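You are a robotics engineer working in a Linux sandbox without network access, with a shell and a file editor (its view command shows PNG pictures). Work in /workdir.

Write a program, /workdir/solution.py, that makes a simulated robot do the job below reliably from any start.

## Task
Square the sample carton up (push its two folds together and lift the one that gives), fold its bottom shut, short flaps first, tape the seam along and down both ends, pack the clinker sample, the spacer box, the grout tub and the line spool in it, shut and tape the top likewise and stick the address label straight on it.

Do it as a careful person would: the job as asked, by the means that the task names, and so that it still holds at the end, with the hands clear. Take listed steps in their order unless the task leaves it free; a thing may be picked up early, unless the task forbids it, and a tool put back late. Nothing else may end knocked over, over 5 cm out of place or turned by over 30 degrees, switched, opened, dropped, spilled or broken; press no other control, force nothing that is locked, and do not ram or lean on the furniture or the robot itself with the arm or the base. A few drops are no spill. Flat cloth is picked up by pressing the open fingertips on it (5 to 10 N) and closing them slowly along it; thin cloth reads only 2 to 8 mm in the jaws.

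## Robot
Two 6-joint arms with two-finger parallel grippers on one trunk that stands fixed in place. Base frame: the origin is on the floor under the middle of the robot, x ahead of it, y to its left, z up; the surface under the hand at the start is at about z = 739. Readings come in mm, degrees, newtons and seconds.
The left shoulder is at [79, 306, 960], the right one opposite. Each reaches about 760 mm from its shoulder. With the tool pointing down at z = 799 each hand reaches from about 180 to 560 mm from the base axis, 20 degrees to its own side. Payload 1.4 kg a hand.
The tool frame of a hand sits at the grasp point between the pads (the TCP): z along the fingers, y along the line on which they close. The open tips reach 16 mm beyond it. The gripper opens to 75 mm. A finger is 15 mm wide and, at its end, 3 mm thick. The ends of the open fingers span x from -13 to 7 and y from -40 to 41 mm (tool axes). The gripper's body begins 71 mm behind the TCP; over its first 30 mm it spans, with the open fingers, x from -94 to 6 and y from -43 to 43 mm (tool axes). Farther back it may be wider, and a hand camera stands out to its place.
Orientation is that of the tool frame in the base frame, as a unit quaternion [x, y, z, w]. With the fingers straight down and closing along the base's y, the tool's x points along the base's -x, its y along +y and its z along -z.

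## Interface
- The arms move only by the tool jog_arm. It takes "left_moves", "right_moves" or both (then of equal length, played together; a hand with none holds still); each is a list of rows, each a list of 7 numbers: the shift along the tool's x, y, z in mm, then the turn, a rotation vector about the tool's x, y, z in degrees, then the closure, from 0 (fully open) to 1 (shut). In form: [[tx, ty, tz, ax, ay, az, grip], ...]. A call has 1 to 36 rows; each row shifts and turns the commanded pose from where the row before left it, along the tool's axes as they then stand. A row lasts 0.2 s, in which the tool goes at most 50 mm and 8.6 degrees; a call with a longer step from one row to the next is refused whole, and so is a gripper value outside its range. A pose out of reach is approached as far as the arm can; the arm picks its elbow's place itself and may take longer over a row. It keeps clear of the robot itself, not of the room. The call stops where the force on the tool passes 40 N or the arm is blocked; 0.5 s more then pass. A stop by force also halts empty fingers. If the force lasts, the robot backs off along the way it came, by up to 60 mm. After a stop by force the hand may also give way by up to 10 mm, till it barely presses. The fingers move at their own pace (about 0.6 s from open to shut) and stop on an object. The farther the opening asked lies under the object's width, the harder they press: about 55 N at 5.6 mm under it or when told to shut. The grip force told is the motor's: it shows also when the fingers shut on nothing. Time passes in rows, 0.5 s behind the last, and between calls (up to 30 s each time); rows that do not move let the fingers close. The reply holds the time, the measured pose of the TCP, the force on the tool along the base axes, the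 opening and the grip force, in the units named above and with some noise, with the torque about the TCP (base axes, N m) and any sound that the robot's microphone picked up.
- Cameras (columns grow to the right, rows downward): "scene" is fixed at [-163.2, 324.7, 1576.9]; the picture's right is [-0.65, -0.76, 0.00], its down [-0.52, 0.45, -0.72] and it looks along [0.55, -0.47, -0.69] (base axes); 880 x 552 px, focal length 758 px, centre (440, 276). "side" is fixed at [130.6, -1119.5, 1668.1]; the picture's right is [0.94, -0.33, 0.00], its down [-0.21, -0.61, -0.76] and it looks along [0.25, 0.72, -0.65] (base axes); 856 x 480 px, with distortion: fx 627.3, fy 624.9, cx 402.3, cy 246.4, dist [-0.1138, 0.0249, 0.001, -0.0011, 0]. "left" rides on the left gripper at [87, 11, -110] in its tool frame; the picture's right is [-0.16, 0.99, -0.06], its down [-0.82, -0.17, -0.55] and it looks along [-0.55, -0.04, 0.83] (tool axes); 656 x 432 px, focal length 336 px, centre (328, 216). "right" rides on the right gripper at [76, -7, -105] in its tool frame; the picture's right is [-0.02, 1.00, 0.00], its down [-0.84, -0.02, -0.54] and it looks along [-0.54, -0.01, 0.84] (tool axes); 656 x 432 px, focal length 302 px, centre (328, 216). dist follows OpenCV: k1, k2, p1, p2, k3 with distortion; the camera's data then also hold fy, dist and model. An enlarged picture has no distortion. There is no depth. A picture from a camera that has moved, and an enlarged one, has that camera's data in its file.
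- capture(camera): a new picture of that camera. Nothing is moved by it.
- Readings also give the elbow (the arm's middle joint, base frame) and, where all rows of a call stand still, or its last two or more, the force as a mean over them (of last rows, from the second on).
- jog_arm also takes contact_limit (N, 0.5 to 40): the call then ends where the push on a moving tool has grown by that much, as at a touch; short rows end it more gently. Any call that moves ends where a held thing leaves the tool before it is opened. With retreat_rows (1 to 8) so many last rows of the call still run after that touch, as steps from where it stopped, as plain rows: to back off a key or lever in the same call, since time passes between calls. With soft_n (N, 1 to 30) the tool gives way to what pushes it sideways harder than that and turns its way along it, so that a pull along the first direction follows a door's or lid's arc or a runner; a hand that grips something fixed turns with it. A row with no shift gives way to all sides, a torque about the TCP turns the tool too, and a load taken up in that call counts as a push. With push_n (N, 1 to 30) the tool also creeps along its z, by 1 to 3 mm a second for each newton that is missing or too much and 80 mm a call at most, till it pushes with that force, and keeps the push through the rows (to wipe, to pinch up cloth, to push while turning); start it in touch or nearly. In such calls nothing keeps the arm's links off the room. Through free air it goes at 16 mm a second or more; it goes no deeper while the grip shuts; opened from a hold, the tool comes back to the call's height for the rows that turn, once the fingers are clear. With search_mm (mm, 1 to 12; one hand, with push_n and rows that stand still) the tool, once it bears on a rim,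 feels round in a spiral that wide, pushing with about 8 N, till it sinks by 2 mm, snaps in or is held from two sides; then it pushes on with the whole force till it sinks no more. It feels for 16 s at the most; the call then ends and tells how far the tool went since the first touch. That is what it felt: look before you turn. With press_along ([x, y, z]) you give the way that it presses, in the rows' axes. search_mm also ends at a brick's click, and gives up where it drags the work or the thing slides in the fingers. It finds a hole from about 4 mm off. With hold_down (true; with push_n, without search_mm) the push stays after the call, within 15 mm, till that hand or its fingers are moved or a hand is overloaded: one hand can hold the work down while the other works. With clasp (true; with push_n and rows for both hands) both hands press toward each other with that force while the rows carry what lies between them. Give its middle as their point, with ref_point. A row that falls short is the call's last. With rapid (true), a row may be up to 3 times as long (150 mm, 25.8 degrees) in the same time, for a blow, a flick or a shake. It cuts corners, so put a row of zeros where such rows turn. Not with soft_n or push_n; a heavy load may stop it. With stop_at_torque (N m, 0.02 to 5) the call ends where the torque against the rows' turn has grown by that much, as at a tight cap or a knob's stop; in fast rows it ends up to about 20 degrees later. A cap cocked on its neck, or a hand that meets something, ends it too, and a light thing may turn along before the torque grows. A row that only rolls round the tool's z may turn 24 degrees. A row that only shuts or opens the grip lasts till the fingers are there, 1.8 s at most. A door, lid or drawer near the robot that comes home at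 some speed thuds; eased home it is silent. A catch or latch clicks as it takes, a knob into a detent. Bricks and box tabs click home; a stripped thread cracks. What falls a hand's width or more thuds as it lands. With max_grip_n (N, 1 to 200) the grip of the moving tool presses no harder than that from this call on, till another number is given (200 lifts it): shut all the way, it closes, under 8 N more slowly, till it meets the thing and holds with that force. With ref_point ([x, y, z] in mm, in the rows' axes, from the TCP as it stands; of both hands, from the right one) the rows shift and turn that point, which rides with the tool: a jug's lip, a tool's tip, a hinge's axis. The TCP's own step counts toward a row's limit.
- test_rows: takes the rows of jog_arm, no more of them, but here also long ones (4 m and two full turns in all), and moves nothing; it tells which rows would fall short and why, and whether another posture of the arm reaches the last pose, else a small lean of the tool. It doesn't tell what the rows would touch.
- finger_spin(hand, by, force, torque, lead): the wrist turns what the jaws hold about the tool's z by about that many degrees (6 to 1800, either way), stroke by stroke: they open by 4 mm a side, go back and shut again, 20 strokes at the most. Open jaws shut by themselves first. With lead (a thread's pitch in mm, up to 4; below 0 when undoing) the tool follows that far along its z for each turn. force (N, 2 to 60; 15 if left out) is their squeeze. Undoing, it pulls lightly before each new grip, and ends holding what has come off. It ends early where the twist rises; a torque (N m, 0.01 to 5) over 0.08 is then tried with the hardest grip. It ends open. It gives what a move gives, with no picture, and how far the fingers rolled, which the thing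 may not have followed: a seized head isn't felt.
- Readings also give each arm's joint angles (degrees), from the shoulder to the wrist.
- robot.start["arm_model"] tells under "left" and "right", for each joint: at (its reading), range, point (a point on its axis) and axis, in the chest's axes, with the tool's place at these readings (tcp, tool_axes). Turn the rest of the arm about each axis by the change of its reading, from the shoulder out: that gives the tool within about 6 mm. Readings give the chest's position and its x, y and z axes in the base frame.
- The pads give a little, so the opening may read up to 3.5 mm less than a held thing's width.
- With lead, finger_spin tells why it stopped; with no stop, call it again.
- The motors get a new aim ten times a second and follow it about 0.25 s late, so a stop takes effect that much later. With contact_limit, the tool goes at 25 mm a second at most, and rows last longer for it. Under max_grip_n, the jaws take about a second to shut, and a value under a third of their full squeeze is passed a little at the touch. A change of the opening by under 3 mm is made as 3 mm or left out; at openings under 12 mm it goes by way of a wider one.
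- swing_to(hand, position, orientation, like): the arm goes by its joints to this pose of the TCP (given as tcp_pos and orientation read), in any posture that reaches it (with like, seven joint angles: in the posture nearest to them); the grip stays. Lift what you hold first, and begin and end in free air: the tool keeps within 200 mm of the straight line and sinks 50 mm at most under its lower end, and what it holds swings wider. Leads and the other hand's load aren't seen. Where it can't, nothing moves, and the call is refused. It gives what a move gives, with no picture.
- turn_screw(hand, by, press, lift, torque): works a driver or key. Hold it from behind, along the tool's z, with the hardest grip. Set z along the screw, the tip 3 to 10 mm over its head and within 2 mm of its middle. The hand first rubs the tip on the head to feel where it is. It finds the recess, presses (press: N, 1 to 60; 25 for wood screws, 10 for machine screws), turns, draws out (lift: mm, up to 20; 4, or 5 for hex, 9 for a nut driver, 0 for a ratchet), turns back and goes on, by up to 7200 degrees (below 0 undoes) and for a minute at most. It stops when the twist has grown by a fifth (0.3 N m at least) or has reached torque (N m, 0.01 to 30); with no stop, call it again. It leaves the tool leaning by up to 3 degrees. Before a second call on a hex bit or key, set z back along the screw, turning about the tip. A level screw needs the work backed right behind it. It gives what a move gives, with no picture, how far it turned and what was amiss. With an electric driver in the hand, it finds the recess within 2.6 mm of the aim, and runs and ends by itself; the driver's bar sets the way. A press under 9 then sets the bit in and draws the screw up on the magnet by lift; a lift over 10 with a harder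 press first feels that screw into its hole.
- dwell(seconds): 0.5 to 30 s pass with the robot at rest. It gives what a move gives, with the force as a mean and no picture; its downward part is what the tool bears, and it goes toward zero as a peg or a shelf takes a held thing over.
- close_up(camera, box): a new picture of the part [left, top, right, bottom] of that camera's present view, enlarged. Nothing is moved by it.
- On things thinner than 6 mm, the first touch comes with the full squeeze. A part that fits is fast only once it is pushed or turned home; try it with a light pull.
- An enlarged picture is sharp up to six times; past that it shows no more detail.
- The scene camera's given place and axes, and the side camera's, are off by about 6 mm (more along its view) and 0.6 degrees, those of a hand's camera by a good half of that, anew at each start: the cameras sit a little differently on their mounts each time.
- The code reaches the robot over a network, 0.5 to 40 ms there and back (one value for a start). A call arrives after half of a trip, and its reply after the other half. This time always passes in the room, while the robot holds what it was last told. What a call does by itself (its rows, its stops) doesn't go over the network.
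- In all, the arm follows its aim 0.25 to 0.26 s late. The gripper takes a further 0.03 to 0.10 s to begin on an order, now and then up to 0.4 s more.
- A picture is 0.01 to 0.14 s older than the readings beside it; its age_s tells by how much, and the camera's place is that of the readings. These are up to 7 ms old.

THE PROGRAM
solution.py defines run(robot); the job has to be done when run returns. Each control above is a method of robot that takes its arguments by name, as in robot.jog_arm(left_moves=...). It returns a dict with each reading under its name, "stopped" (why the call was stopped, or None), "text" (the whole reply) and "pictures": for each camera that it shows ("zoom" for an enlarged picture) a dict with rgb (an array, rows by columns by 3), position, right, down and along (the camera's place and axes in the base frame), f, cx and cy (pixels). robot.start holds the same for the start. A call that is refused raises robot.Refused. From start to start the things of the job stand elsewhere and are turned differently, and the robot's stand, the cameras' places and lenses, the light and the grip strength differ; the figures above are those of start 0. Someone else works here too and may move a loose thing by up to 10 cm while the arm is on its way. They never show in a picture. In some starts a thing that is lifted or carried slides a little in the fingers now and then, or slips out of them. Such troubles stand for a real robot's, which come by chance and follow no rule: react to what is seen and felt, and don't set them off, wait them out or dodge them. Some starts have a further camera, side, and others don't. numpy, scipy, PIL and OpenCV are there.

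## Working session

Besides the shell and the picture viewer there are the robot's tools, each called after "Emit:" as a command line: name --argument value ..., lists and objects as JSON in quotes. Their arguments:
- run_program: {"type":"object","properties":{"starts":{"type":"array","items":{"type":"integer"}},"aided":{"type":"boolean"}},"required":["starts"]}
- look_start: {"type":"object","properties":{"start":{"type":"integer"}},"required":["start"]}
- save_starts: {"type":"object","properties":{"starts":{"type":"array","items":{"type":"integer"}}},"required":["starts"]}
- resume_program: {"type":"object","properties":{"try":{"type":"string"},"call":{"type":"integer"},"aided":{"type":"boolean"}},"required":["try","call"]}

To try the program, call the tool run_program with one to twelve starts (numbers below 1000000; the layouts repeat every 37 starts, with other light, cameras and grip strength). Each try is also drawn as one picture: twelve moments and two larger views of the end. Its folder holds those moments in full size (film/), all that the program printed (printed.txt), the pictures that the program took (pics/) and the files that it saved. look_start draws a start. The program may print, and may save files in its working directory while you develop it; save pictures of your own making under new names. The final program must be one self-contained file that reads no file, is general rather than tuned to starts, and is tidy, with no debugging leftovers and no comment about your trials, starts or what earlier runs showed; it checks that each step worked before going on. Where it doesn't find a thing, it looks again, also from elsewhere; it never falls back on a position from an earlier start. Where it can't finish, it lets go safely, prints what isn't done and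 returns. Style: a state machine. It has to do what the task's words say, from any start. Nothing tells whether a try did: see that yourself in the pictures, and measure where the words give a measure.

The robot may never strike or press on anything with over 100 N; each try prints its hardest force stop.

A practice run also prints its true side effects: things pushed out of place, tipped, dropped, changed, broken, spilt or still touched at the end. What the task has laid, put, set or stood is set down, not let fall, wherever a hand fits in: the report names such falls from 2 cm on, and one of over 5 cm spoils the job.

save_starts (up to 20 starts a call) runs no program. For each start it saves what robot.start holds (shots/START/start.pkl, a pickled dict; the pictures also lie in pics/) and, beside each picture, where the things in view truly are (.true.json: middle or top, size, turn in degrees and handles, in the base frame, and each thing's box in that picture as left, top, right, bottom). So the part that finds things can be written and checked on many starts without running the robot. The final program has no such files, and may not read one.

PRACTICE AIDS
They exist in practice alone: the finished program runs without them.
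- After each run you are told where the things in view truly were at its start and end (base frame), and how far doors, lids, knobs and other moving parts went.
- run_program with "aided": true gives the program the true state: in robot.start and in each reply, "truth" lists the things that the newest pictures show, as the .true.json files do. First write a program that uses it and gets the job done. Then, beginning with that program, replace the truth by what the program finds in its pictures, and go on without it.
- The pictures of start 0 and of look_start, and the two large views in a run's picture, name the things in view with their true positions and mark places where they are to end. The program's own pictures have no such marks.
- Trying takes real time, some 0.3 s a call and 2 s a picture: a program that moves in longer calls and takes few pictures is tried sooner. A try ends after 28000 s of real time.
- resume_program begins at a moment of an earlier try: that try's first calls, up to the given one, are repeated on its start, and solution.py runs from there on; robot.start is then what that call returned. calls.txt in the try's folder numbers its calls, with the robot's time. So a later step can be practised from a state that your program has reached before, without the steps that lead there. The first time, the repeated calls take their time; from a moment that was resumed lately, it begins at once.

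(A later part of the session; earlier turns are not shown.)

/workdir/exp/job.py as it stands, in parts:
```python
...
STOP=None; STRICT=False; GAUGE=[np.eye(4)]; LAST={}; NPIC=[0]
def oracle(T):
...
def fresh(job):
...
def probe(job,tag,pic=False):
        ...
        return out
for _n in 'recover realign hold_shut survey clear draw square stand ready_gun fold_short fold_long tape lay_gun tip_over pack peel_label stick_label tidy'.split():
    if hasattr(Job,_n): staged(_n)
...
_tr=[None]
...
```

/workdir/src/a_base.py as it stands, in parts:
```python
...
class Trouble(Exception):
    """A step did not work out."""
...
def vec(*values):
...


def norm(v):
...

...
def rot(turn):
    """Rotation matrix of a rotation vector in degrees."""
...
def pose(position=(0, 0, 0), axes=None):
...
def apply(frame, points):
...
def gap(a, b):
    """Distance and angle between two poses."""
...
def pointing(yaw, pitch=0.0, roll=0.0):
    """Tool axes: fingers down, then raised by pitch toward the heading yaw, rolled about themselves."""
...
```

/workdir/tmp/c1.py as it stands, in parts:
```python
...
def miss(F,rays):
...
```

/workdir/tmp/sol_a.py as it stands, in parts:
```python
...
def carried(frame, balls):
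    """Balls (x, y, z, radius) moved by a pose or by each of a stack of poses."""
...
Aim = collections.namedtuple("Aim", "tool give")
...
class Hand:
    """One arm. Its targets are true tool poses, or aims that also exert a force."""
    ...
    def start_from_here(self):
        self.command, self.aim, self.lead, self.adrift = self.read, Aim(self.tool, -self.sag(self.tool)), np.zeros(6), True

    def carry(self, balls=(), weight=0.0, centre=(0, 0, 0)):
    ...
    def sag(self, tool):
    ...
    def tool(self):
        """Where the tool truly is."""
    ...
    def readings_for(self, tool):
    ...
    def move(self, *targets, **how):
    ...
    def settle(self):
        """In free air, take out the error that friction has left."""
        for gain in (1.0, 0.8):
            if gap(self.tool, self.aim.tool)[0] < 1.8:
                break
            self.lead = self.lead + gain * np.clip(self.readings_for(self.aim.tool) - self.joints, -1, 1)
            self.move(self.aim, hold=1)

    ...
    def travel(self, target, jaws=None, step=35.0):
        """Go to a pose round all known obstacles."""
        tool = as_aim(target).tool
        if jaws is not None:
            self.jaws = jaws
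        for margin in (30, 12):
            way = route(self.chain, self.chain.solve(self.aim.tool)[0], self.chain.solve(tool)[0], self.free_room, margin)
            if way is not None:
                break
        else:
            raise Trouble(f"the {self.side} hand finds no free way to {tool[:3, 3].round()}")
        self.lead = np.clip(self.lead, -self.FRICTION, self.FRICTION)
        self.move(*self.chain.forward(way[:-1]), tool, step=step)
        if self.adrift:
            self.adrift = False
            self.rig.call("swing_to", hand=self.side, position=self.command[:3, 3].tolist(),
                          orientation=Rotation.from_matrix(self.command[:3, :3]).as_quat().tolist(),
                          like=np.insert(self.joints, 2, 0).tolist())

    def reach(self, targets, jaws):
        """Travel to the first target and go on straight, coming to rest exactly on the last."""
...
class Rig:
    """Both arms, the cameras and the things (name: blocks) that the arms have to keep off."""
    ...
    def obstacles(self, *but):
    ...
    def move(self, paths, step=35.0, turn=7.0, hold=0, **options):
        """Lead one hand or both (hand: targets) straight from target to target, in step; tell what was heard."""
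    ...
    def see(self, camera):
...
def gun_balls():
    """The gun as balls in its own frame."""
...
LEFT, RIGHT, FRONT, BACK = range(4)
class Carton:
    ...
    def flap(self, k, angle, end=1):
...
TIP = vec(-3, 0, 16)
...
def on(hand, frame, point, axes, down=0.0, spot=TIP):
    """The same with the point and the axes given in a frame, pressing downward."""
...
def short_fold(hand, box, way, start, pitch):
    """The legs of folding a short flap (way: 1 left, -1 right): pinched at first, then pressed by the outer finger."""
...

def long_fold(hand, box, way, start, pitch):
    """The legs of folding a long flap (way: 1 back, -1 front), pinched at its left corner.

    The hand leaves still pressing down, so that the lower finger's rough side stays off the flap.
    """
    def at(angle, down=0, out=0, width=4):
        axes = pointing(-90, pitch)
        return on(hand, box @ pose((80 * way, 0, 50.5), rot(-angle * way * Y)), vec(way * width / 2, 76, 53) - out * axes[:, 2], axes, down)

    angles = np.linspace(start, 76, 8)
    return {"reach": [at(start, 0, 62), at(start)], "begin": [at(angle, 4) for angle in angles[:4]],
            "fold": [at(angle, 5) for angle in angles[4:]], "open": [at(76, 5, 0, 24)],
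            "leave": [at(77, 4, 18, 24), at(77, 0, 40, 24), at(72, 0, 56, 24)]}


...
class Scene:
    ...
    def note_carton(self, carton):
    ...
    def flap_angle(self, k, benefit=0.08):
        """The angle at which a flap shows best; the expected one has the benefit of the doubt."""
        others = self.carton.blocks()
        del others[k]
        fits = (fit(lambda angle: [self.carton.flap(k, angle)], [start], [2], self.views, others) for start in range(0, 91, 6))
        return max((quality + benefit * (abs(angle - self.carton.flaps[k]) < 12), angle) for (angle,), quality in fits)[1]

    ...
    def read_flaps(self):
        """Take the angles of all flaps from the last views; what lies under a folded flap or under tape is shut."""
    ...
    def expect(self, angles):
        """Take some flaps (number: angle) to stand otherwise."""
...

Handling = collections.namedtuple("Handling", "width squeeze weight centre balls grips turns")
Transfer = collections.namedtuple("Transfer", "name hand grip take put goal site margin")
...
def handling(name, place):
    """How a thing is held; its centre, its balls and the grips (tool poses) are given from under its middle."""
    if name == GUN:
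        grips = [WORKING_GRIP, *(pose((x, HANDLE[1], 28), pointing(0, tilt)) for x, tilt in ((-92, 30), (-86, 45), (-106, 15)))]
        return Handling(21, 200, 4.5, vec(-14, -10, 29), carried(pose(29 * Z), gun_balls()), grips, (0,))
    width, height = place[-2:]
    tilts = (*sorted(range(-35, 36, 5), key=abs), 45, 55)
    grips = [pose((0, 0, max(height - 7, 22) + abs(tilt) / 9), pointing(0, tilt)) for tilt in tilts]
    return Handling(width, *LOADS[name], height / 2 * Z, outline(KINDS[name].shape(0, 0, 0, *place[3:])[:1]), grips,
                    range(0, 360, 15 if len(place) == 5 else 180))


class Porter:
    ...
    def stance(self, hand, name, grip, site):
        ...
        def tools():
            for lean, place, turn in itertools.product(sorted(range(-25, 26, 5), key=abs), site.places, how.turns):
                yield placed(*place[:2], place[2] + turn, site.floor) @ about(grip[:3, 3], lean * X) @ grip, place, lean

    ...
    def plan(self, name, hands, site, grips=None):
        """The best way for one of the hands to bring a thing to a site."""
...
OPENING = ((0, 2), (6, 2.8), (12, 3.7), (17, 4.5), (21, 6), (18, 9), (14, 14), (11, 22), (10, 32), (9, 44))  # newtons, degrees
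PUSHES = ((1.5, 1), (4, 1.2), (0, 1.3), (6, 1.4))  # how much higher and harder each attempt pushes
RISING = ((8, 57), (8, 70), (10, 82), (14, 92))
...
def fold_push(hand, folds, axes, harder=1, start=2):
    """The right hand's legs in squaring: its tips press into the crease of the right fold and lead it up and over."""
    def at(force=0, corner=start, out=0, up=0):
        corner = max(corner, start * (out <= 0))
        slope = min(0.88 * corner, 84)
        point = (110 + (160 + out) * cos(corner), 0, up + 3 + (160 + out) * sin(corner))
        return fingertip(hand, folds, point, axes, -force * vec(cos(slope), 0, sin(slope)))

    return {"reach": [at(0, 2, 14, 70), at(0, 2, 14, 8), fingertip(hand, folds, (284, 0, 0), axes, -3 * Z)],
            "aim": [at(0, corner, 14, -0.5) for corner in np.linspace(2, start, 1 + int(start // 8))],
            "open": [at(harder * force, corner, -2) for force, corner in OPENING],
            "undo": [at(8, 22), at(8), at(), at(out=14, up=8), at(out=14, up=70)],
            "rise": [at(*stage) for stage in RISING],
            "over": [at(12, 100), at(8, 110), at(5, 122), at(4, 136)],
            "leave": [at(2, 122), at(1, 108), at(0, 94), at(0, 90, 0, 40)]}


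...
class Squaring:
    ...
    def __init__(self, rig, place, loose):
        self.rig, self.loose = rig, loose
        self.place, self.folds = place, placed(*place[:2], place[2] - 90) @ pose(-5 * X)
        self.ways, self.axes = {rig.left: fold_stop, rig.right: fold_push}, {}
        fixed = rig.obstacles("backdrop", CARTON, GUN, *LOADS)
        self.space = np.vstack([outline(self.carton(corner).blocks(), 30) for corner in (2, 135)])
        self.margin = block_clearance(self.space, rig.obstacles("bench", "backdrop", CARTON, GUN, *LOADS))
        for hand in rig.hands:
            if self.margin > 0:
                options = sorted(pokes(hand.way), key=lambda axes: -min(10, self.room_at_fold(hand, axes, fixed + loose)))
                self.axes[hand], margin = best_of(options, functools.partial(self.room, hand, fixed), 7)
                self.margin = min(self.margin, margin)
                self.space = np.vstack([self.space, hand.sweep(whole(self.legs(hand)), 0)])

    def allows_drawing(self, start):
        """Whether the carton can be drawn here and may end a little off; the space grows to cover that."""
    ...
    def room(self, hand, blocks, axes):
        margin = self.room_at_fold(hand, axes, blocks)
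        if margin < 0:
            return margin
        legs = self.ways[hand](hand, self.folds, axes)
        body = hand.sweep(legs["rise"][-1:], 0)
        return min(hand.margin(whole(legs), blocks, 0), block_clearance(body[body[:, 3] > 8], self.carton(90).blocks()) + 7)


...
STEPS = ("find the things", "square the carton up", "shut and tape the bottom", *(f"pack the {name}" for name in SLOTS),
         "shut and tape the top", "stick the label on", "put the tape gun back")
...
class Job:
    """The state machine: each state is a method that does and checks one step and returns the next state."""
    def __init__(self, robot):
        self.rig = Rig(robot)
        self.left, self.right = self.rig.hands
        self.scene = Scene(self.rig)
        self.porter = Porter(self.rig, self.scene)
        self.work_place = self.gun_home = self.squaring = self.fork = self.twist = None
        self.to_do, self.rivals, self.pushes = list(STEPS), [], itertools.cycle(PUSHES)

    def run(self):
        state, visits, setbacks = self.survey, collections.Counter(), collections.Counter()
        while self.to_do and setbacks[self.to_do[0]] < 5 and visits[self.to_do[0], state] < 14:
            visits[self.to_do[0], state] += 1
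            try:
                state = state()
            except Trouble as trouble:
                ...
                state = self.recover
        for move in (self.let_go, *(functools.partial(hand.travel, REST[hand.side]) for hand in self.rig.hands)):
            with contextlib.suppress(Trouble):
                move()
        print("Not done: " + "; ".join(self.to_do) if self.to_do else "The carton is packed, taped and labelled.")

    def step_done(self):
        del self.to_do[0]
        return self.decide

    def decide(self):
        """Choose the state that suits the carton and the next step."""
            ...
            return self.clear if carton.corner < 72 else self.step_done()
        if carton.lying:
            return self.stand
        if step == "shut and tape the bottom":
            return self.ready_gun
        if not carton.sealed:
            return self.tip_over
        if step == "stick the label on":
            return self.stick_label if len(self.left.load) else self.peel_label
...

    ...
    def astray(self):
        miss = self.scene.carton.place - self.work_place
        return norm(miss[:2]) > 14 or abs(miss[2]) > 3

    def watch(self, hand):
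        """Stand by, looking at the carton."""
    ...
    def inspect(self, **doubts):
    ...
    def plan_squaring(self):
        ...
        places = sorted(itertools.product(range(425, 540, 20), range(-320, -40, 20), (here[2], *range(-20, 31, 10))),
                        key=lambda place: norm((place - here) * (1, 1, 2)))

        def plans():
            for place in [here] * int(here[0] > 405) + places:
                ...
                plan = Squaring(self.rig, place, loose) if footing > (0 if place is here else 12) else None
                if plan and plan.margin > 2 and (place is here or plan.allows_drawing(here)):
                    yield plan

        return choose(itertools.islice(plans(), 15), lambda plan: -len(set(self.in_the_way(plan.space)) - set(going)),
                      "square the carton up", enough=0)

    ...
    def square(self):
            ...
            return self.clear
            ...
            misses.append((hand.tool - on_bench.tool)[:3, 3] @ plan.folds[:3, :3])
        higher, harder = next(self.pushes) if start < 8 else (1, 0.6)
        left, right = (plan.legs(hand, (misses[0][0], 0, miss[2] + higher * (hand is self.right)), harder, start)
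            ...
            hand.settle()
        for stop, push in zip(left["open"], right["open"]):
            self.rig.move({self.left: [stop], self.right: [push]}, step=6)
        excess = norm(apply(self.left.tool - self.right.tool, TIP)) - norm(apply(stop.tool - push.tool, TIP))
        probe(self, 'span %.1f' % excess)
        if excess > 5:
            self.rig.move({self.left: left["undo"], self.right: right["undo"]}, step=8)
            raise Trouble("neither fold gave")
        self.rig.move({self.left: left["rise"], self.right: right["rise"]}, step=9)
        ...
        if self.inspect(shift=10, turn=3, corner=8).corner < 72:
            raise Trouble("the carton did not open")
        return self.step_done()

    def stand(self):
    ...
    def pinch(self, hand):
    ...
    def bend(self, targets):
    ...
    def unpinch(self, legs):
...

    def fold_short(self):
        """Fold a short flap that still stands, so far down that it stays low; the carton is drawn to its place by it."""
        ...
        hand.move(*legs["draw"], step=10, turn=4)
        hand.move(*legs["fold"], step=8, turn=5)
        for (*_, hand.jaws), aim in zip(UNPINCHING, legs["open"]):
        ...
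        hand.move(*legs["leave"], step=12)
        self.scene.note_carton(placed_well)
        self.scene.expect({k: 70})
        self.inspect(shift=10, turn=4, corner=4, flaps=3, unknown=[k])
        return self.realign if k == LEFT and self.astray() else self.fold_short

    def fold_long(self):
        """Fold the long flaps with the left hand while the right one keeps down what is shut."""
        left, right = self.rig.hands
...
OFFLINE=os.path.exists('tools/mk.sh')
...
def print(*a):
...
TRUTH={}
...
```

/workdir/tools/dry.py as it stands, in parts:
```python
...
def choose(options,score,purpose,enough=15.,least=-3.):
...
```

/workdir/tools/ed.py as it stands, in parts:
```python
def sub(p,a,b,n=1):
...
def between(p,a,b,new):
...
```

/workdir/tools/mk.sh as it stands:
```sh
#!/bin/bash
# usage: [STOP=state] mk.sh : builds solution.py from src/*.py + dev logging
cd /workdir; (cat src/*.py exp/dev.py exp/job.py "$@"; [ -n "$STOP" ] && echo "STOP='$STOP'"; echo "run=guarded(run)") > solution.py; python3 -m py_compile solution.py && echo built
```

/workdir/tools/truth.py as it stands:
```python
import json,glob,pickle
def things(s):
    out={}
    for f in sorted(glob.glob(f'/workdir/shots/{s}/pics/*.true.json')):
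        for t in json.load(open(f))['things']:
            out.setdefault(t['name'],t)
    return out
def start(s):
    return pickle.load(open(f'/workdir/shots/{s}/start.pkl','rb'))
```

```bash
cd /workdir && cp -r src old/src_085 && cat > tmp/e.py <<'E'
exec(open('tools/ed.py').read())
# drift, settle
sub('d_','''        self.command, self.aim, self.lead, self.adrift = self.read, Aim(self.tool, -self.sag(self.tool)), np.zeros(6), True
''','''        self.command, self.aim, self.lead = self.read, Aim(self.tool, -self.sag(self.tool)), np.zeros(6)
''')
sub('d_','''            self.lead = self.lead + gain * np.clip(self.readings_for(self.aim.tool) - self.joints, -1, 1)
''','''            self.lead = self.lead + gain * min(1, 10 / error) * (self.readings_for(self.aim.tool) - self.joints)
''')
sub('d_','''            if gap(self.tool, self.aim.tool)[0] < 1.8:
''','''            error = gap(self.tool, self.aim.tool)[0]
            if error < 1.8:
''')
sub('d_','''        """Go to a pose round all known obstacles."""''','''        """Go to a pose round all known obstacles; a swing on the spot then rids the command of the rows' summed errors."""''')
sub('d_','''        if self.adrift:
            self.adrift = False
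''','''        with contextlib.suppress(Trouble):
''')
# lean
sub('j_p','sorted(range(-25, 26, 5), key=abs), site.places','(0, -5, 5, -10, 10), site.places')
# squaring
sub('j_s','PUSHES = ((1.5, 1), (4, 1.2), (0, 1.3), (6, 1.4))','PUSHES = ((0, 1), (-2, 1.1), (2, 1.1), (-1, 1.2), (1, 1.2))')
sub('j_s','''            "aim": [at(0, corner, 14, -0.5) for corner in np.linspace(2, start, 1 + int(start // 8))],
''','''            "aim": [at(0, corner, 14) for corner in np.linspace(2, start, 1 + int(start // 8))],
            "creep": [at(out=19), at(out=6)],
''')
between('k_','''        higher, harder = next(self.pushes)''','''        for stop, push in zip''','''        higher, harder = next(self.pushes) if start < 8 else (0, 0.6)
        offsets = [vec(misses[0][0], 0, miss[2] + up) for miss, up in zip(misses, (0, higher))]
        left, right = (plan.legs(hand, offset, harder, start) for hand, offset in zip(self.rig.hands, offsets))
        self.rivals = [plan.carton(corner) for corner in range(2, 93, 15)]
        self.left.move(*left["aim"], step=5)
        self.left.settle()
        self.right.move(*right["aim"], step=5)
        height = right["creep"][-1].tool[2, 3]
        for _ in range(4):
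            right = plan.legs(self.right, offsets[1], harder, start)
            self.right.move(*right["creep"], step=5, hold=1)
            error = self.right.tool[2, 3] - height
            print('  creep %.1f' % error)
            if abs(error) < 0.7:
                break
            offsets[1] -= 0.8 * error * Z
''')
sub('k_','''            self.rig.move({self.left: [stop], self.right: [push]}, step=6)
        excess = norm(apply(self.left.tool - self.right.tool, TIP)) - norm(apply(stop.tool - push.tool, TIP))
''','''            self.rig.move({self.left: [stop], self.right: [push]}, step=6)
            excess = norm(apply(self.left.tool - self.right.tool, TIP)) - norm(apply(stop.tool - push.tool, TIP))
            seen_push(self, excess)
            if excess < -30:
                raise Trouble("a fingertip slid off its fold")
''')
sub('k_','''            raise Trouble("the carton did not open")
''','''            raise Trouble("the carton did not open")
        self.rivals = []
''')
# draw hysteresis
sub('k_','''                        key=lambda place: norm((place - here) * (1, 1, 2)))
''','''                        key=lambda place: norm((place - here) * (1, 1, 2)))
        places, draws = [place for place in places if norm((place - here) * (1, 1, 2)) > 14], self.count(self.draw)
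''')
sub('k_','''plan and plan.margin > 2 and (place is here or plan.allows_drawing(here)):''','''plan and (plan.margin > 2 - 2 * draws if place is here else plan.margin > 2 and plan.allows_drawing(here)):''')
sub('k_','''"square the carton up", enough=0)''','''"square the carton up", enough=-draws)''')
sub('j_s','''            if self.margin > 0:
                options''','''            if self.margin > -4:
                options''')
sub('j_s','''        if margin < 0:
            return margin
        legs''','''        if margin < -4:
            return margin
        legs''')
sub('k_','plan.margin > 2 - 2 * draws if','plan.margin > max(2 - 2 * draws, -3) if')
# visits
sub('k_','''        self.to_do, self.rivals, self.pushes = list(STEPS), [], itertools.cycle(PUSHES)
''','''        self.to_do, self.rivals, self.pushes = list(STEPS), [], itertools.cycle(PUSHES)
        self.visits, self.lean_limit = collections.Counter(), 0
''')
between('k_','''        state, visits, setbacks =''','''        for move in (self.let_go''','''        state = self.survey
        while self.to_do and self.count(self.recover) < 7 and self.count(state) < 30:
            self.visits[self.to_do[0], state] += 1
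            try:
                state = state()
            except Trouble as trouble:
                print(f"Trouble in trying to {self.to_do[0]}: {trouble}")
                state = self.recover
''')
sub('k_','''    def step_done(self):
''','''    def count(self, state):
        """How often a state has been entered for the present step."""
        return self.visits[self.to_do[0], state]

    def step_done(self):
''')
between('k_','''        if step == "shut and tape the bottom":
            return self.ready_gun''','''        if step == "stick the label on":''','''        if step.startswith(("shut", "pack")) and self.astray():
            return self.realign
        if step.startswith("pack") and not carton.sealed:
            return self.tip_over
        if self.leaning_flaps():
            return self.spread
        if step == "shut and tape the bottom":
            return self.ready_gun
''')
sub('k_','''        if carton.lying:
            return self.decide
        if self.to_do[0].startswith("shut"):
            self.scene.read_flaps()
        return self.realign if self.astray() else self.decide
''','''        if self.to_do[0].startswith("shut") and not carton.lying:
            self.scene.read_flaps()
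        return self.decide
''')
sub('k_','''        return norm(miss[:2]) > 14 or abs(miss[2]) > 3
''','''        return max(norm(miss[:2]) / 14, abs(miss[2]) / 3) > 1 + 0.2 * self.count(self.realign)

    def leaning_flaps(self):
        """The long flaps that lean in so that a short one would catch on them."""
        flaps = self.scene.carton.flaps
        return [k for k in (FRONT, BACK) if flaps[:2].min() < 10 and flaps[k] > self.lean_limit]
''')
between('k_','''    def fold_short(self):''','''        hand.move(*legs["fold"], step=8, turn=5)''','''    def spread(self):
        """Bend a long flap a little outward."""
        left, carton, k = self.left, self.scene.carton, self.leaning_flaps()[0]
        legs = left.choose((spreading(left, carton.frame, 1 if k == BACK else -1, carton.flaps[k], pitch) for pitch in (72, 78, 84, 90)),
                           "bend a long flap outward", 40)
        self.watch(self.right)
        left.reach(legs["reach"], 40)
        self.pinch(left)
        self.bend(legs["bend"])
        probe(self, 'bent')
        self.unpinch(legs)
        self.scene.expect({k: -9})
        self.inspect(shift=8, turn=3, corner=0 if carton.sealed else 3, flaps=4)
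        return self.decide

    def fold_short(self):
        """Fold a short flap that still stands, so far down that it stays low."""
        hand, carton = self.right, self.scene.carton
        if carton.flaps[:2].min() > 58:
            return self.hold_shut if carton.flaps.min() > 72 else self.fold_long
        k = int(carton.flaps[1] <= 58)
        legs = hand.choose((short_fold(hand, carton.frame, 1 - 2 * k, carton.flaps[k], pitch) for pitch in (15, 20, 10, 30, 40)),
                           "fold a short flap", 40)
        self.watch(self.left)
        hand.reach(legs["reach"], 50)
        self.pinch(hand)
''')
between('k_','''        self.scene.note_carton(placed_well)''','''    def fold_long(self):''','''        self.scene.expect({k: 70})
        if self.inspect(shift=10, turn=4, corner=4, flaps=3, unknown=[k]).flaps[k] < 10:
            self.lean_limit = -4
        return self.decide

''')
between('h_','''def long_fold(''','''    angles = np.linspace(start, 76, 8)''','''def on_long_flap(hand, box, way, pitch, angle, down=0, out=0, width=4):
    """The aim of a hand that pinches a long flap (way: 1 back, -1 front) at its left corner."""
    axes = pointing(-90, pitch)
    return on(hand, box @ pose((80 * way, 0, 50.5), rot(-angle * way * Y)), vec(way * width / 2, 76, 53) - out * axes[:, 2], axes, down)


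def spreading(hand, box, way, start, pitch):
    """The legs of bending a long flap outward; it springs halfway back."""
    at = functools.partial(on_long_flap, hand, box, way, pitch)
    return {"reach": [at(start, 0, 62), at(start)], "bend": [at(start, 3), at(-9, 3), at(-20, 3), at(-9)],
            "open": [at(-9)], "leave": [at(-9, 0, 62)]}


def long_fold(hand, box, way, start, pitch):
    """The legs of folding a long flap. The hand leaves still pressing down, so that the lower finger's rough side stays off it."""
    at = functools.partial(on_long_flap, hand, box, way, pitch)
''')
sub('i_','for start in range(0, 91, 6))','for start in range(-18, 91, 6))')
E
cat tools/ed.py; python3 tmp/e.py; cat >> exp/job.py <<'E'
def seen_push(job,excess):
    if OFFLINE or not TRUTH or not STOP: return
    fresh(job); job.rig.see('scene'); builtins.print('  push f%.0f W%.1f x%.0f'%(norm(job.right.force[:2]),oracle(TRUTH)[1],excess),file=_tr[0],flush=True)
E
cat tools/dry.py; cat src/a_base.py | sed -n '95,132p'
```

```text
def sub(p,a,b,n=1):
    import glob
    p=glob.glob('/workdir/src/%s*.py'%p)[0] if '/' not in p else p
    s=open(p).read(); assert a in s,(p,a); open(p,'w').write(s.replace(a,b) if n==0 else s.replace(a,b,n))
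def between(p,a,b,new):
    import glob
    p=glob.glob('/workdir/src/%s*.py'%p)[0] if '/' not in p else p
    s=open(p).read(); i=s.index(a); j=s.index(b,i+1) if b else len(s); open(p,'w').write(s[:i]+new+s[j:])
# kinematic dry run of the job on layouts: dry.py [-v] [layouts]
import sys,os; os.environ['OMP_NUM_THREADS']='1'; sys.path[:0]=['/workdir/tools','/workdir']
from mock import *
import pickle, time, traceback
from multiprocessing import Pool
LAY=pickle.load(open('/workdir/tmp/lay.pkl','rb')); V='-v' in sys.argv; OUT=[]
S.print=lambda *a:OUT.append(' '.join(map(str,a))) if V else None
def survey(self):
    for h in self.rig.hands: h.chain.base=S.about(h.chain.foot-739*S.Z,-1*S.Y)@S.pose(-739*S.Z); h.start_from_here()
    self.edge=S.placed(*LAY[K]['edge']); self.note_bench(); return []
def find(self,name,views,*a):
    if name not in self.places:
        p=LAY[K][name]
        if name=='crayon pack' and p[1]<LAY[K]['label feeder'][1]+120: return False
        if len(p)==5: p=p*[1,1,0,1,1]
        self.note(name,p)
    return True
S.Scene.survey=survey; S.Scene.find=find; S.Scene.track=lambda self,*a,**k:True; S.Porter.true_grip=lambda s,t:t.grip
S.Rig.see=lambda *a:None; S.Rig.close_ups=lambda *a:[]
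_grip=S.Hand.grip; _take=S.Porter.take; HELD={}
def take(self,t):
    name,hand=t[:2]
    HELD[hand.side]=S.handling(name,self.scene.places[name]).width; OUT.append(hand.side[0].upper()+':'+name.split()[-1][:3]); _take(self,t)
S.Porter.take=take
_t=S.Hand.take
def t(self,r):
    _t(self,r)
    if getattr(self,'jaws',9)<1: self.width=HELD.get(self.side,3); HELD[self.side+'x']=1
    elif HELD.pop(self.side+'x',0): HELD.pop(self.side,0)
S.Hand.take=t
_ch=S.choose
def choose(options,score,purpose,enough=15.,least=-3.):
    b,top=S.best_of(options,score,enough)
    if top<min(enough,5): OUT.append('[%s %d]'%(purpose,top))
    if top<least: raise S.Trouble('no room')
    return b
S.choose=choose
_ap=S.Porter.approach
def ap(self,name,pl):
    t=_ap(self,name,pl)
    if t.margin<8: OUT.append('[%d]'%t.margin)
    return t
S.Porter.approach=ap
exec(open('/workdir/tools/dry_extra.py').read())
def one(k):
    global K; K=k; OUT.clear(); HELD.clear(); r=Rb(k); t0=time.time()
    try: S.run(r)
    except S.Trouble as e: OUT.append('FAIL '+'>'.join(f.name for f in traceback.extract_tb(e.__traceback__) if f.name not in('one','run','_','<lambda>','choose','ap'))+': '+str(e))
    return f"{k} n{r._n} {time.time()-t0:.0f}s W{S.WORK_PLACES.index(S.JOB.work_place)} "+('\n' if V else ' ').join(OUT)
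if __name__=='__main__':
    ks=[int(a) for a in sys.argv[1:] if a!='-v'] or range(37)
    for o in (Pool(2).imap(one,ks) if len(ks)>1 else map(one,ks)): print(o)
    return pose(-frame[:3, :3].T @ frame[:3, 3], frame[:3, :3].T)


def apply(frame, points):
    return np.asarray(points, float) @ frame[:3, :3].T + frame[:3, 3]


def shifted(frame, by):
    """The pose moved along the axes that it is given in."""
    return pose(frame[:3, 3] + by, frame)


def about(point, turn):
    """The motion that turns by a rotation vector about a point."""
    point, matrix = np.asarray(point, float), rot(turn)
    return pose(point - matrix @ point, matrix)


def axes_zx(z, x):
    """Axes with the given z and with x as near to the given one as can be."""
    z = unit(z)
    y = unit(np.cross(z, x))
    return np.column_stack([np.cross(y, z), y, z])


def blend(a, b, share):
    turn = turn_of(a[:3, :3].T @ b[:3, :3])
    return pose(a[:3, 3] + share * (b[:3, 3] - a[:3, 3]), a[:3, :3] @ rot(share * turn))


def gap(a, b):
    """Distance and angle between two poses."""
    return norm(a[:3, 3] - b[:3, 3]), norm(turn_of(a[:3, :3].T @ b[:3, :3]))


def pointing(yaw, pitch=0.0, roll=0.0):
    """Tool axes: fingers down, then raised by pitch toward the heading yaw, rolled about themselves."""
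    return rot(yaw * Z) @ rot(-pitch * Y) @ np.diag([-1.0, 1.0, -1.0]) @ rot(roll * Z)
```

```bash
cd /workdir && sed -i "s/'recover realign hold_shut/'spread recover realign hold_shut/" exp/job.py && cat >> tools/dry_extra.py <<'E'
_ji=S.Job.__init__
def ji(self,r): _ji(self,r); self.lean_limit=-1
S.Job.__init__=ji
E
tools/mk.sh && (timeout 570 python3 -u tools/dry.py 0 1 2 3 4 5 6 7 8 9 10 11 2>&1 | sed 's/ R:gun//g' | cut -c1-200)
```

```text
built
0 n29 7s W2 (54 26 -23) sq 0/35/-24 0/16/-24 FAIL square: a fingertip slid off its fold
1 n17 0s W1 sq 0/35/12 0/16/-36 FAIL clear>shift_gun>bring>put: something is in the way of the tape gun
2 n51 6s W0 (-19 7 -16) L:spo sq 0/35/0 0/16/-36 FAIL square: a fingertip slid off its fold
3 n48 7s W0 (-28 -8 8) [2] L:box sq 0/35/-48 0/16/-12 FAIL square: a fingertip slid off its fold
4 n50 3s W0 (67 -16 -8) sq 0/35/-36 0/16/0 FAIL square: a fingertip slid off its fold
5 n58 28s W0 sq 25/48/-36 0/16/0 L:sam R:box FAIL square: a fingertip slid off its fold
6 n73 21s W0 (-9 -24 3) R:tub sq 0/35/0 0/16/-24 FAIL square: a fingertip slid off its fold
7 n39 1s W2 sq 0/35/0 0/16/-12 L:sam FAIL square: a fingertip slid off its fold
8 n37 10s W0 sq 0/35/-48 0/16/-12 L:tub FAIL square: a fingertip slid off its fold
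9 n59 15s W0 sq 25/62/-48 0/16/-12 L:box FAIL square: a fingertip slid off its fold
10 n29 7s W0 (13 -23 18) sq 25/48/0 0/16/-12 FAIL square: a fingertip slid off its fold
11 n66 13s W2 (-53 7 0) L:sam [5] R:box sq 0/35/-48 0/16/0 FAIL square: a fingertip slid off its fold
```

```bash
cd /workdir && cat tools/dry_extra.py | cut -c1-220; cat tools/mock.py | cut -c1-200
```

```text
_mg=S.Hand.margin; SEEN=[]
def mg(self,targets,blocks=None,width=None):
    m=_mg(self,targets,blocks,width); SEEN.append((m,self,list(targets),blocks,width)); return m
S.Hand.margin=mg
def why(m,h,T,blocks,width):
    worst=(999,)
    for i,t in enumerate(T):
        q,s=h.chain.solve(S.as_aim(t).tool); r=h.chain.range; d=np.minimum(q-r[:,0],r[:,1]-q)
        worst=min(worst,(3*s-300*(s<0),i,'j%d'%d.argmin() if d.min()<=s+1e-6 else 'far'))
        b=h.chain.balls(q,h.shape(width)); names={id(x):n[-6:] for n,B in h.rig.things.items() for x in B}
        part=lambda k:'cam' if k<7 else 'motor' if k<10 else 'palm' if k<19 else 'fing' if k<len(b)-14-len(h.load) else 'load' if k<len(b)-14 else 'wrist' if k<len(b)-11 else 'arm'
        for x,off,bb in [(x,0,b) for x in (h.rig.obstacles() if blocks is None else blocks)]+[(x,15,b[:-3]) for x in S.trunk(h.chain.base)]:
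            c=x.distance(bb[:,:3])-bb[:,3]-off; worst=min(worst,(c.min(),i,part(c.argmin())+'-'+('trunk' if off else names.get(id(x),'?'))))
    return '%s#%d/%d:%s'%(h.side[0],worst[1],len(T),worst[2])
def choose(options,score,purpose,enough=15.,least=-3.):
    b,top=S.best_of(options,score,enough)
    if b is not None and top<min(enough,5) and not(purpose[:6]=='square' and top>=least):
        SEEN.clear(); score(b)
        w=min(SEEN,key=lambda s:s[0]) if SEEN else None
        OUT.append('[%s %d %s]'%(purpose[:14],top,why(*w) if w and w[0]<top+7 else 'other'))
    if top<least: raise S.Trouble('no room')
    return b
S.choose=choose

_ps=S.Job.plan_squaring
def ps(self):
    p=_ps(self); f=lambda A:'%d/%d/%d'%(round(S.wrap(S.heading(A[:,1]),180)),round(np.degrees(np.arcsin(abs(A[2,1])))),round(S.atan2(A[2,0],-A[2,2])))
    t='sq %s %s'%tuple(map(f,p.axes.values())) if p.place is self.scene.carton.place else S.I(p.place-self.scene.carton.place)
    if t not in OUT: OUT.append(t)
    return p
S.Job.plan_squaring=ps

import draw as DR, cv2
_fp=S.Porter.free_places
def fp(self,name,places,keep):
    cv2.imwrite('/workdir/tmp/k%d.png'%K,DR.draw(self.rig.things,self.scene.edge,'%d %s'%(K,name),keep[keep[:,2]-keep[:,3]<45])); return _fp(self,name,places,keep)
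S.Porter.free_places=fp

S.Job.bend=lambda self,t:self.left.move(*t,step=8,turn=5,hold=2)
S.Hand.lag=lambda self,*a:(0,0)

S.Scene.label_shows=lambda s:True; S.Scene.label_place=lambda s,*a:S.vec(*S.LABEL,0)
_ji=S.Job.__init__
def ji(self,r): _ji(self,r); self.lean_limit=-1
S.Job.__init__=ji
import sys; sys.path[:0]=['/workdir/tools','/workdir']
import truth as TR, solution as S, numpy as np
from scipy.spatial.transform import Rotation
class Rb:
    _n=0; rows=0
    class Refused(Exception): pass
    def __init__(s,k):
        s.start=TR.start(k); s.r=dict(s.start); s.CH={h:S.Chain(s.start['arm_model'][h],S.vec(*s.start['chest position'])) for h in S.SIDES}
    def set(s,h,T): s.r[h+'_tcp_pos']=T[:3,3]; s.r[h+'_orientation']=Rotation.from_matrix(T[:3,:3]).as_quat(); s.r[h+'_joint angles']=np.insert(s.CH[h].solve(T)[0],2,0)
    def jog_arm(s,**k):
        s._n+=1
        for h in S.SIDES:
            T=S.pose(s.r[h+'_tcp_pos'],Rotation.from_quat(s.r[h+'_orientation']).as_matrix())
            for row in k.get(h+'_moves',[]):
                if S.norm(row[:3])>50 or S.norm(row[3:6])>8.6: raise s.Refused(str(row))
                T=T@S.pose(row[:3],S.rot(row[3:6])); s.r[h+'_gripper_width']=75*(1-row[6]); s.rows+=1
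            s.set(h,T)
        return dict(s.r,heard='rip, snap')
    def test_rows(s,**k): return dict(text='ok')
    def swing_to(s,hand,position,orientation,**k):
        s._n+=1; s.set(hand,S.pose(position,Rotation.from_quat(orientation).as_matrix())); return dict(s.r)
    def dwell(s,**k): s._n+=1; return dict(s.r)
    def capture(s,**k): s._n+=1; return dict(s.r)
    def close_up(s,camera,**k): s._n+=1; return dict(s.r,pictures={'zoom':s.r['pictures'][camera]})
```

```bash
cd /workdir && cat >> tools/dry_extra.py <<'E'
_t2=S.Hand.take
def t2(self,r):
    j=getattr(self,'joints',None); _t2(self,r)
    if j is not None: self.joints=j
S.Hand.take=t2
_jog=S.Rig.jog
def jog(self,rows,o):
    out=_jog(self,rows,o)
    for h in rows: h.joints=h.readings_for(h.aim.tool)
    return out
S.Rig.jog=jog
E
(timeout 575 python3 -u tools/dry.py 0 1 2 3 4 5 6 7 8 9 10 11 2>&1 | sed 's/ R:gun//g' | cut -c1-200)
```

```text
0 n91 10s W2 (54 26 -23) sq 0/35/-24 0/16/-24 FAIL ready_gun>shift_gun>bring>approach: no hand can get at the tape gun
1 n573 42s W1 sq 0/35/12 0/16/-36 R:tub L:spo R:spo L:sam [2] R:sam L:box [4] R:box
2 n519 42s W0 (-19 7 -16) L:spo sq 0/35/0 0/16/-36 R:tub R:spo [4] R:sam L:box [2] R:box
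3 n537 44s W0 (-28 -8 8) [2] L:box sq 0/35/-48 0/16/-12 R:tub L:spo [7] R:spo L:sam [4] R:sam [4] R:box
4 n567 47s W0 (67 -16 -8) sq 0/35/-36 0/16/0 L:tub R:tub L:spo R:spo [4] R:sam L:box [5] R:box
5 n534 63s W0 sq 25/48/-36 0/16/0 L:sam R:box R:tub [1] R:spo [4] R:sam [2] R:box
6 n581 61s W0 (-9 -24 3) R:tub sq 0/35/0 0/16/-24 R:tub L:spo [1] R:spo [4] R:sam L:box [4] R:box
7 n96 6s W2 sq 0/35/0 0/16/-12 L:sam FAIL ready_gun>shift_gun>bring>approach: no hand can get at the tape gun
8 n506 45s W0 sq 0/35/-48 0/16/-12 L:tub R:tub [2] R:spo L:sam [4] R:sam [2] R:box
9 n532 52s W0 sq 25/62/-48 0/16/-12 L:box [7] R:tub [1] R:spo [4] R:sam [1] R:box
10 n562 48s W0 (13 -23 18) sq 25/48/0 0/16/-12 L:tub R:tub L:spo [5] R:spo L:sam [4] R:sam [2] R:box
11 n568 46s W2 (-53 7 0) L:sam [5] R:box sq 0/35/-48 0/16/0 R:tub R:spo [4] R:sam L:box [3] R:box
```

```bash
cd /workdir && python3 - <<'E'
exec(open('tools/ed.py').read())
sub('j_p','"width squeeze weight centre balls grips turns"','"width squeeze weight centre balls grips turns leans"')
sub('j_p','''carried(pose(29 * Z), gun_balls()), grips, (0,))''','''carried(pose(29 * Z), gun_balls()), grips, (0,), range(-25, 26, 5))''')
sub('j_p','''range(0, 360, 15 if len(place) == 5 else 180))''','''range(0, 360, 15 if len(place) == 5 else 180), range(-10, 11, 5))''')
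sub('j_p','(0, -5, 5, -10, 10), site.places','sorted(how.leans, key=abs), site.places')
E
STOP=ready_gun tools/mk.sh; cat tools/mk.sh
```

```text
built
#!/bin/bash
# usage: [STOP=state] mk.sh : builds solution.py from src/*.py + dev logging
cd /workdir; (cat src/*.py exp/dev.py exp/job.py "$@"; [ -n "$STOP" ] && echo "STOP='$STOP'"; echo "run=guarded(run)") > solution.py; python3 -m py_compile solution.py && echo built
```

Emit:
run_program --starts '[0,2,6]' --aided true

```text
start 0: the program ran to its end; ended at 578 s after 480 calls; force stops 0; side effects: none; picture: runs/086_start0/film.png
truly, at the start (base frame, mm): sample carton middle [371.0, -266.0, 741.0], turned -67.0 degrees; clinker sample middle [297.0, 3.0, 752.0], turned -118.0 degrees; sample carton inside top [330.0, -283.0, 823.0], turned -67.0 degrees; spacer box middle [438.0, -25.0, 756.0], turned 131.0 degrees; grout tub middle [436.0, 98.0, 757.0], turned 67.0 degrees; line spool middle [345.0, 128.0, 758.0], turned 23.0 degrees; address label middle [547.0, 17.0, 815.0], turned -89.0 degrees; sample carton left bottom flap middle [279.0, -272.0, 748.0], turned to 0.0 degrees (shut 90.0, open 0.0); sample carton front bottom flap middle [287.0, -301.0, 741.0], turned to 0.0 degrees (shut 90.0, open 0.0); sample carton left wall middle [359.0, -238.0, 748.0], turned to 2.0 degrees (shut 90.0, open 0.0); sample carton left top flap middle [440.0, -205.0, 748.0], turned to 0.0 degrees (shut 90.0, open 0.0); sample carton front top flap middle [455.0, -231.0, 741.0], turned to 0.0 degrees (shut 90.0, open 0.0); sample carton back bottom flap middle [348.0, -449.0, 751.0], turned to 0.0 degrees (shut 90.0, open 0.0); sample carton back wall middle [432.0, -414.0, 751.0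], turned to 178.0 degrees (shut 90.0, open 0.0); sample carton right bottom flap middle [363.0, -475.0, 744.0], turned to -0.0 degrees (shut 90.0, open 0.0); crayon pack middle [484.0, 227.0, 750.0], turned -27.0 degrees
truly, at the end (base frame, mm): sample carton middle [407.0, -331.0, 871.0], turned -41.0 degrees; clinker sample middle [297.0, 3.0, 752.0], turned -118.0 degrees; sample carton inside top [460.0, -269.0, 915.0], turned -41.0 degrees; spacer box middle [438.0, -25.0, 756.0], turned 131.0 degrees; grout tub middle [436.0, 98.0, 757.0], turned 67.0 degrees; line spool middle [345.0, 128.0, 758.0], turned 23.0 degrees; address label middle [547.0, 17.0, 815.0], turned -89.0 degrees; sample carton front bottom flap middle [407.0, -331.0, 962.0], turned to 0.0 degrees (shut 90.0, open 0.0); sample carton front top flap middle [407.0, -330.0, 780.0], turned to 1.6 degrees (shut 90.0, open 0.0); crayon pack middle [484.0, 227.0, 750.0], turned -27.0 degrees; sample carton left bottom flap middle [381.0, -200.0, 958.0], turned to 0.5 degrees (shut 90.0, open 0.0); sample carton left wall middle [381.0, -200.0, 871.0], turned to 85.8 degrees (shut 90.0, open 0.0); red tape gun middle [453.0, -686.0, 768.0], turned 32.0 degrees; sample carton right bottom flap middle [549.0, -347.0, 958.0], turned to -0.0 degrees (shut 90.0, open 0.0); sample carton right wall middle [549.0, -347.0, 871.0], turned to 85.8 degrees (shut 90.0, open 0.0); sample carton left top flap middle [381.0, -200.0, 783.0], turned to 0.0 degrees (shut 90.0, open 0.0)
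truly, parts that move: sample carton left bottom flap turns from 90 (shut) to 0 (open) degrees: 0 at the start, 0 to 0.5 on the way, 0.5 at the end; sample carton front bottom flap turns from 90 (shut) to 0 (open) degrees: 0 at the start, 0 to 0 on the way, 0 at the end; sample carton left wall turns from 90 (shut) to 0 (open) degrees: 2 at the start, 2 to 135 on the way, 85.8 at the end; sample carton left top flap turns from 90 (shut) to 0 (open) degrees: 0 at the start, 0 to 0 on the way, 0 at the end; sample carton front top flap turns from 90 (shut) to 0 (open) degrees: 0 at the start, 0 to 1.9 on the way, 1.6 at the end; sample carton back bottom flap turns from 90 (shut) to 0 (open) degrees: 0 at the start, -6.2 to 12.5 on the way, 0.4 at the end; sample carton back wall turns from 90 (shut) to 0 (open) degrees: 178 at the start, 45 to 178 on the way, 94.2 at the end; sample carton right bottom flap turns from 90 (shut) to 0 (open) degrees: -0 at the start, -0 to -0 on the way, -0 at the end

start 2: the program ran to its end; ended at 462 s after 445 calls; force stops 0; side effects: none; picture: runs/086_start2/film.png
truly, at the start (base frame, mm): sample carton middle [464.0, -227.0, 736.0], turned -54.0 degrees; clinker sample middle [412.0, -7.0, 747.0], turned -177.0 degrees; sample carton inside top [428.0, -253.0, 818.0], turned -54.0 degrees; spacer box middle [496.0, 95.0, 751.0], turned -67.0 degrees; grout tub middle [356.0, 69.0, 754.0], turned 119.0 degrees; line spool middle [510.0, -17.0, 753.0], turned 60.0 degrees; address label middle [612.0, 21.0, 809.0], turned -78.0 degrees; sample carton left bottom flap middle [375.0, -254.0, 743.0], turned to 0.0 degrees (shut 90.0, open 0.0); sample carton front bottom flap middle [390.0,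 -281.0, 736.0], turned to 0.0 degrees (shut 90.0, open 0.0); sample carton left wall middle [446.0, -203.0, 743.0], turned to 2.0 degrees (shut 90.0, open 0.0); sample carton left top flap middle [517.0, -151.0, 743.0], turned to 0.0 degrees (shut 90.0, open 0.0); sample carton back bottom flap middle [484.0, -410.0, 746.0], turned to 0.0 degrees (shut 90.0, open 0.0); sample carton front top flap middle [538.0, -173.0, 736.0], turned to 0.0 degrees (shut 90.0, open 0.0); sample carton back wall middle [558.0, -356.0, 746.0], turned to 178.0 degrees (shut 90.0, open 0.0); sample carton right bottom flap middle [505.0, -432.0, 739.0], turned to -0.0 degrees (shut 90.0, open 0.0); sample carton back top flap middle [632.0, -303.0, 746.0], turned to 0.0 degrees (shut 90.0, open 0.0)
truly, at the end (base frame, mm): sample carton middle [382.0, -347.0, 866.0], turned -44.0 degrees; clinker sample middle [412.0, -7.0, 747.0], turned -177.0 degrees; sample carton inside top [439.0, -289.0, 910.0], turned -44.0 degrees; spacer box middle [496.0, 95.0, 751.0], turned -67.0 degrees; grout tub middle [356.0, 69.0, 754.0], turned 119.0 degrees; line spool middle [509.0, -15.0, 753.0], turned 60.0 degrees; address label middle [612.0, 21.0, 809.0], turned -78.0 degrees; sample carton front bottom flap middle [382.0, -347.0, 957.0], turned to 0.1 degrees (shut 90.0, open 0.0); sample carton front top flap middle [382.0, -347.0, 774.0], turned to 1.5 degrees (shut 90.0, open 0.0); sample carton left bottom flap middle [362.0, -214.0, 953.0], turned to 0.5 degrees (shut 90.0, open 0.0); sample carton left wall middle [362.0, -214.0, 866.0], turned to 86.8 degrees (shut 90.0, open 0.0); sample carton right bottom flap middle [522.0, -371.0, 953.0], turned to -1.3 degrees (shut 90.0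, open 0.0); sample carton right wall middle [522.0, -370.0, 866.0], turned to 86.8 degrees (shut 90.0, open 0.0); sample carton left top flap middle [362.0, -214.0, 778.0], turned to 0.1 degrees (shut 90.0, open 0.0); sample carton right top flap middle [522.0, -370.0, 778.0], turned to -0.0 degrees (shut 90.0, open 0.0); crayon pack middle [550.0, 256.0, 745.0], turned -22.0 degrees
truly, parts that move: sample carton left bottom flap turns from 90 (shut) to 0 (open) degrees: 0 at the start, 0 to 0.5 on the way, 0.5 at the end; sample carton front bottom flap turns from 90 (shut) to 0 (open) degrees: 0 at the start, 0 to 0.1 on the way, 0.1 at the end; sample carton left wall turns from 90 (shut) to 0 (open) degrees: 2 at the start, 2 to 135 on the way, 86.8 at the end; sample carton left top flap turns from 90 (shut) to 0 (open) degrees: 0 at the start, 0 to 0.2 on the way, 0.1 at the end; sample carton back bottom flap turns from 90 (shut) to 0 (open) degrees: 0 at the start, -6.2 to 14.4 on the way, 1 at the end; sample carton front top flap turns from 90 (shut) to 0 (open) degrees: 0 at the start, 0 to 1.7 on the way, 1.5 at the end; sample carton back wall turns from 90 (shut) to 0 (open) degrees: 178 at the start, 45 to 178 on the way, 93.2 at the end; sample carton right bottom flap turns from 90 (shut) to 0 (open) degrees: -0 at the start, -1.3 to -0 on the way, -1.3 at the end

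start 6: the program ran to its end; ended at 572 s after 548 calls; force stops 0; side effects: none; picture: runs/086_start6/film.png
truly, at the start (base frame, mm): sample carton middle [454.0, -256.0, 735.0], turned -83.0 degrees; clinker sample middle [338.0, 4.0, 746.0], turned -62.0 degrees; sample carton inside top [410.0, -261.0, 817.0], turned -83.0 degrees; spacer box middle [475.0, 82.0, 751.0], turned 93.0 degrees; grout tub middle [513.0, -91.0, 753.0], turned -160.0 degrees; line spool middle [425.0, 188.0, 750.0], turned -156.0 degrees; address label middle [591.0, -38.0, 808.0], turned -94.0 degrees; sample carton left bottom flap middle [364.0, -236.0, 742.0], turned to 0.0 degrees (shut 90.0, open 0.0); sample carton front bottom flap middle [364.0, -267.0, 735.0], turned to 0.0 degrees (shut 90.0, open 0.0); sample carton left wall middle [451.0, -226.0, 742.0], turned to 2.0 degrees (shut 90.0, open 0.0); sample carton back bottom flap middle [383.0, -425.0, 744.0], turned to 0.0 degrees (shut 90.0, open 0.0); sample carton back wall middle [473.0, -415.0, 744.0], turned to 178.0 degrees (shut 90.0, open 0.0); sample carton right bottom flap middle [390.0, -455.0, 738.0], turned to -0.0 degrees (shut 90.0, open 0.0); sample carton left top flap middle [537.0, -215.0, 742.0], turned to 0.0 degrees (shut 90.0, open 0.0); sample carton front top flap middle [545.0, -245.0, 735.0], turned to 0.0 degrees (shut 90.0, open 0.0); sample carton right wall middle [477.0, -445.0, 738.0], turned to 2.0 degrees (shut 90.0, open 0.0)
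truly, at the end (base frame, mm): sample carton middle [405.0, -338.0, 865.0], turned -39.0 degrees; clinker sample middle [338.0, 4.0, 746.0], turned -62.0 degrees; spacer box middle [475.0, 82.0, 751.0], turned 93.0 degrees; grout tub middle [388.0, 63.0, 753.0], turned 170.0 degrees; line spool middle [425.0, 188.0, 750.0], turned -156.0 degrees; address label middle [591.0, -38.0, 808.0], turned -94.0 degrees; sample carton front bottom flap middle [405.0, -338.0, 956.0], turned to 1.2 degrees (shut 90.0, open 0.0); sample carton front top flap middle [406.0, -337.0, 773.0], turned to 1.4 degrees (shut 90.0, open 0.0); sample carton left bottom flap middle [376.0, -209.0, 952.0], turned to 1.0 degrees (shut 90.0, open 0.0); sample carton left wall middle [375.0, -209.0, 865.0], turned to 85.0 degrees (shut 90.0, open 0.0); red tape gun middle [457.0, -648.0, 762.0], turned -30.0 degrees; sample carton left top flap middle [376.0, -209.0, 777.0], turned to 0.9 degrees (shut 90.0, open 0.0); sample carton right bottom flap middle [548.0, -350.0, 952.0], turned to -0.0 degrees (shut 90.0, open 0.0); sample carton right wall middle [548.0, -350.0, 865.0], turned to 85.0 degrees (shut 90.0, open 0.0); sample carton right top flap middle [548.0, -350.0, 777.0], turned to 0.0 degrees (shut 90.0, open 0.0); sample carton back bottom flap middle [518.0, -221.0, 956.0], turned to 1.2 degrees (shut 90.0, open 0.0)
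truly, parts that move: sample carton left bottom flap turns from 90 (shut) to 0 (open) degrees: 0 at the start, 0 to 1 on the way, 1 at the end; sample carton front bottom flap turns from 90 (shut) to 0 (open) degrees: 0 at the start, 0 to 1.3 on the way, 1.2 at the end; sample carton left wall turns from 90 (shut) to 0 (open) degrees: 2 at the start, 2 to 135 on the way, 85 at the end; sample carton back bottom flap turns from 90 (shut) to 0 (open) degrees: 0 at the start, -5.9 to 7.4 on the way, 1.2 at the end; sample carton back wall turns from 90 (shut) to 0 (open) degrees: 178 at the start, 45 to 178 on the way, 95 at the end; sample carton right bottom flap turns from 90 (shut) to 0 (open) degrees: -0 at the start, -0 to -0 on the way, -0 at the end; sample carton left top flap turns from 90 (shut) to 0 (open) degrees: 0 at the start, 0 to 0.9 on the way, 0.9 at the end; sample carton front top flap turns from 90 (shut) to 0 (open) degrees: 0 at the start, 0 to 1.6 on the way, 1.4 at the end
```

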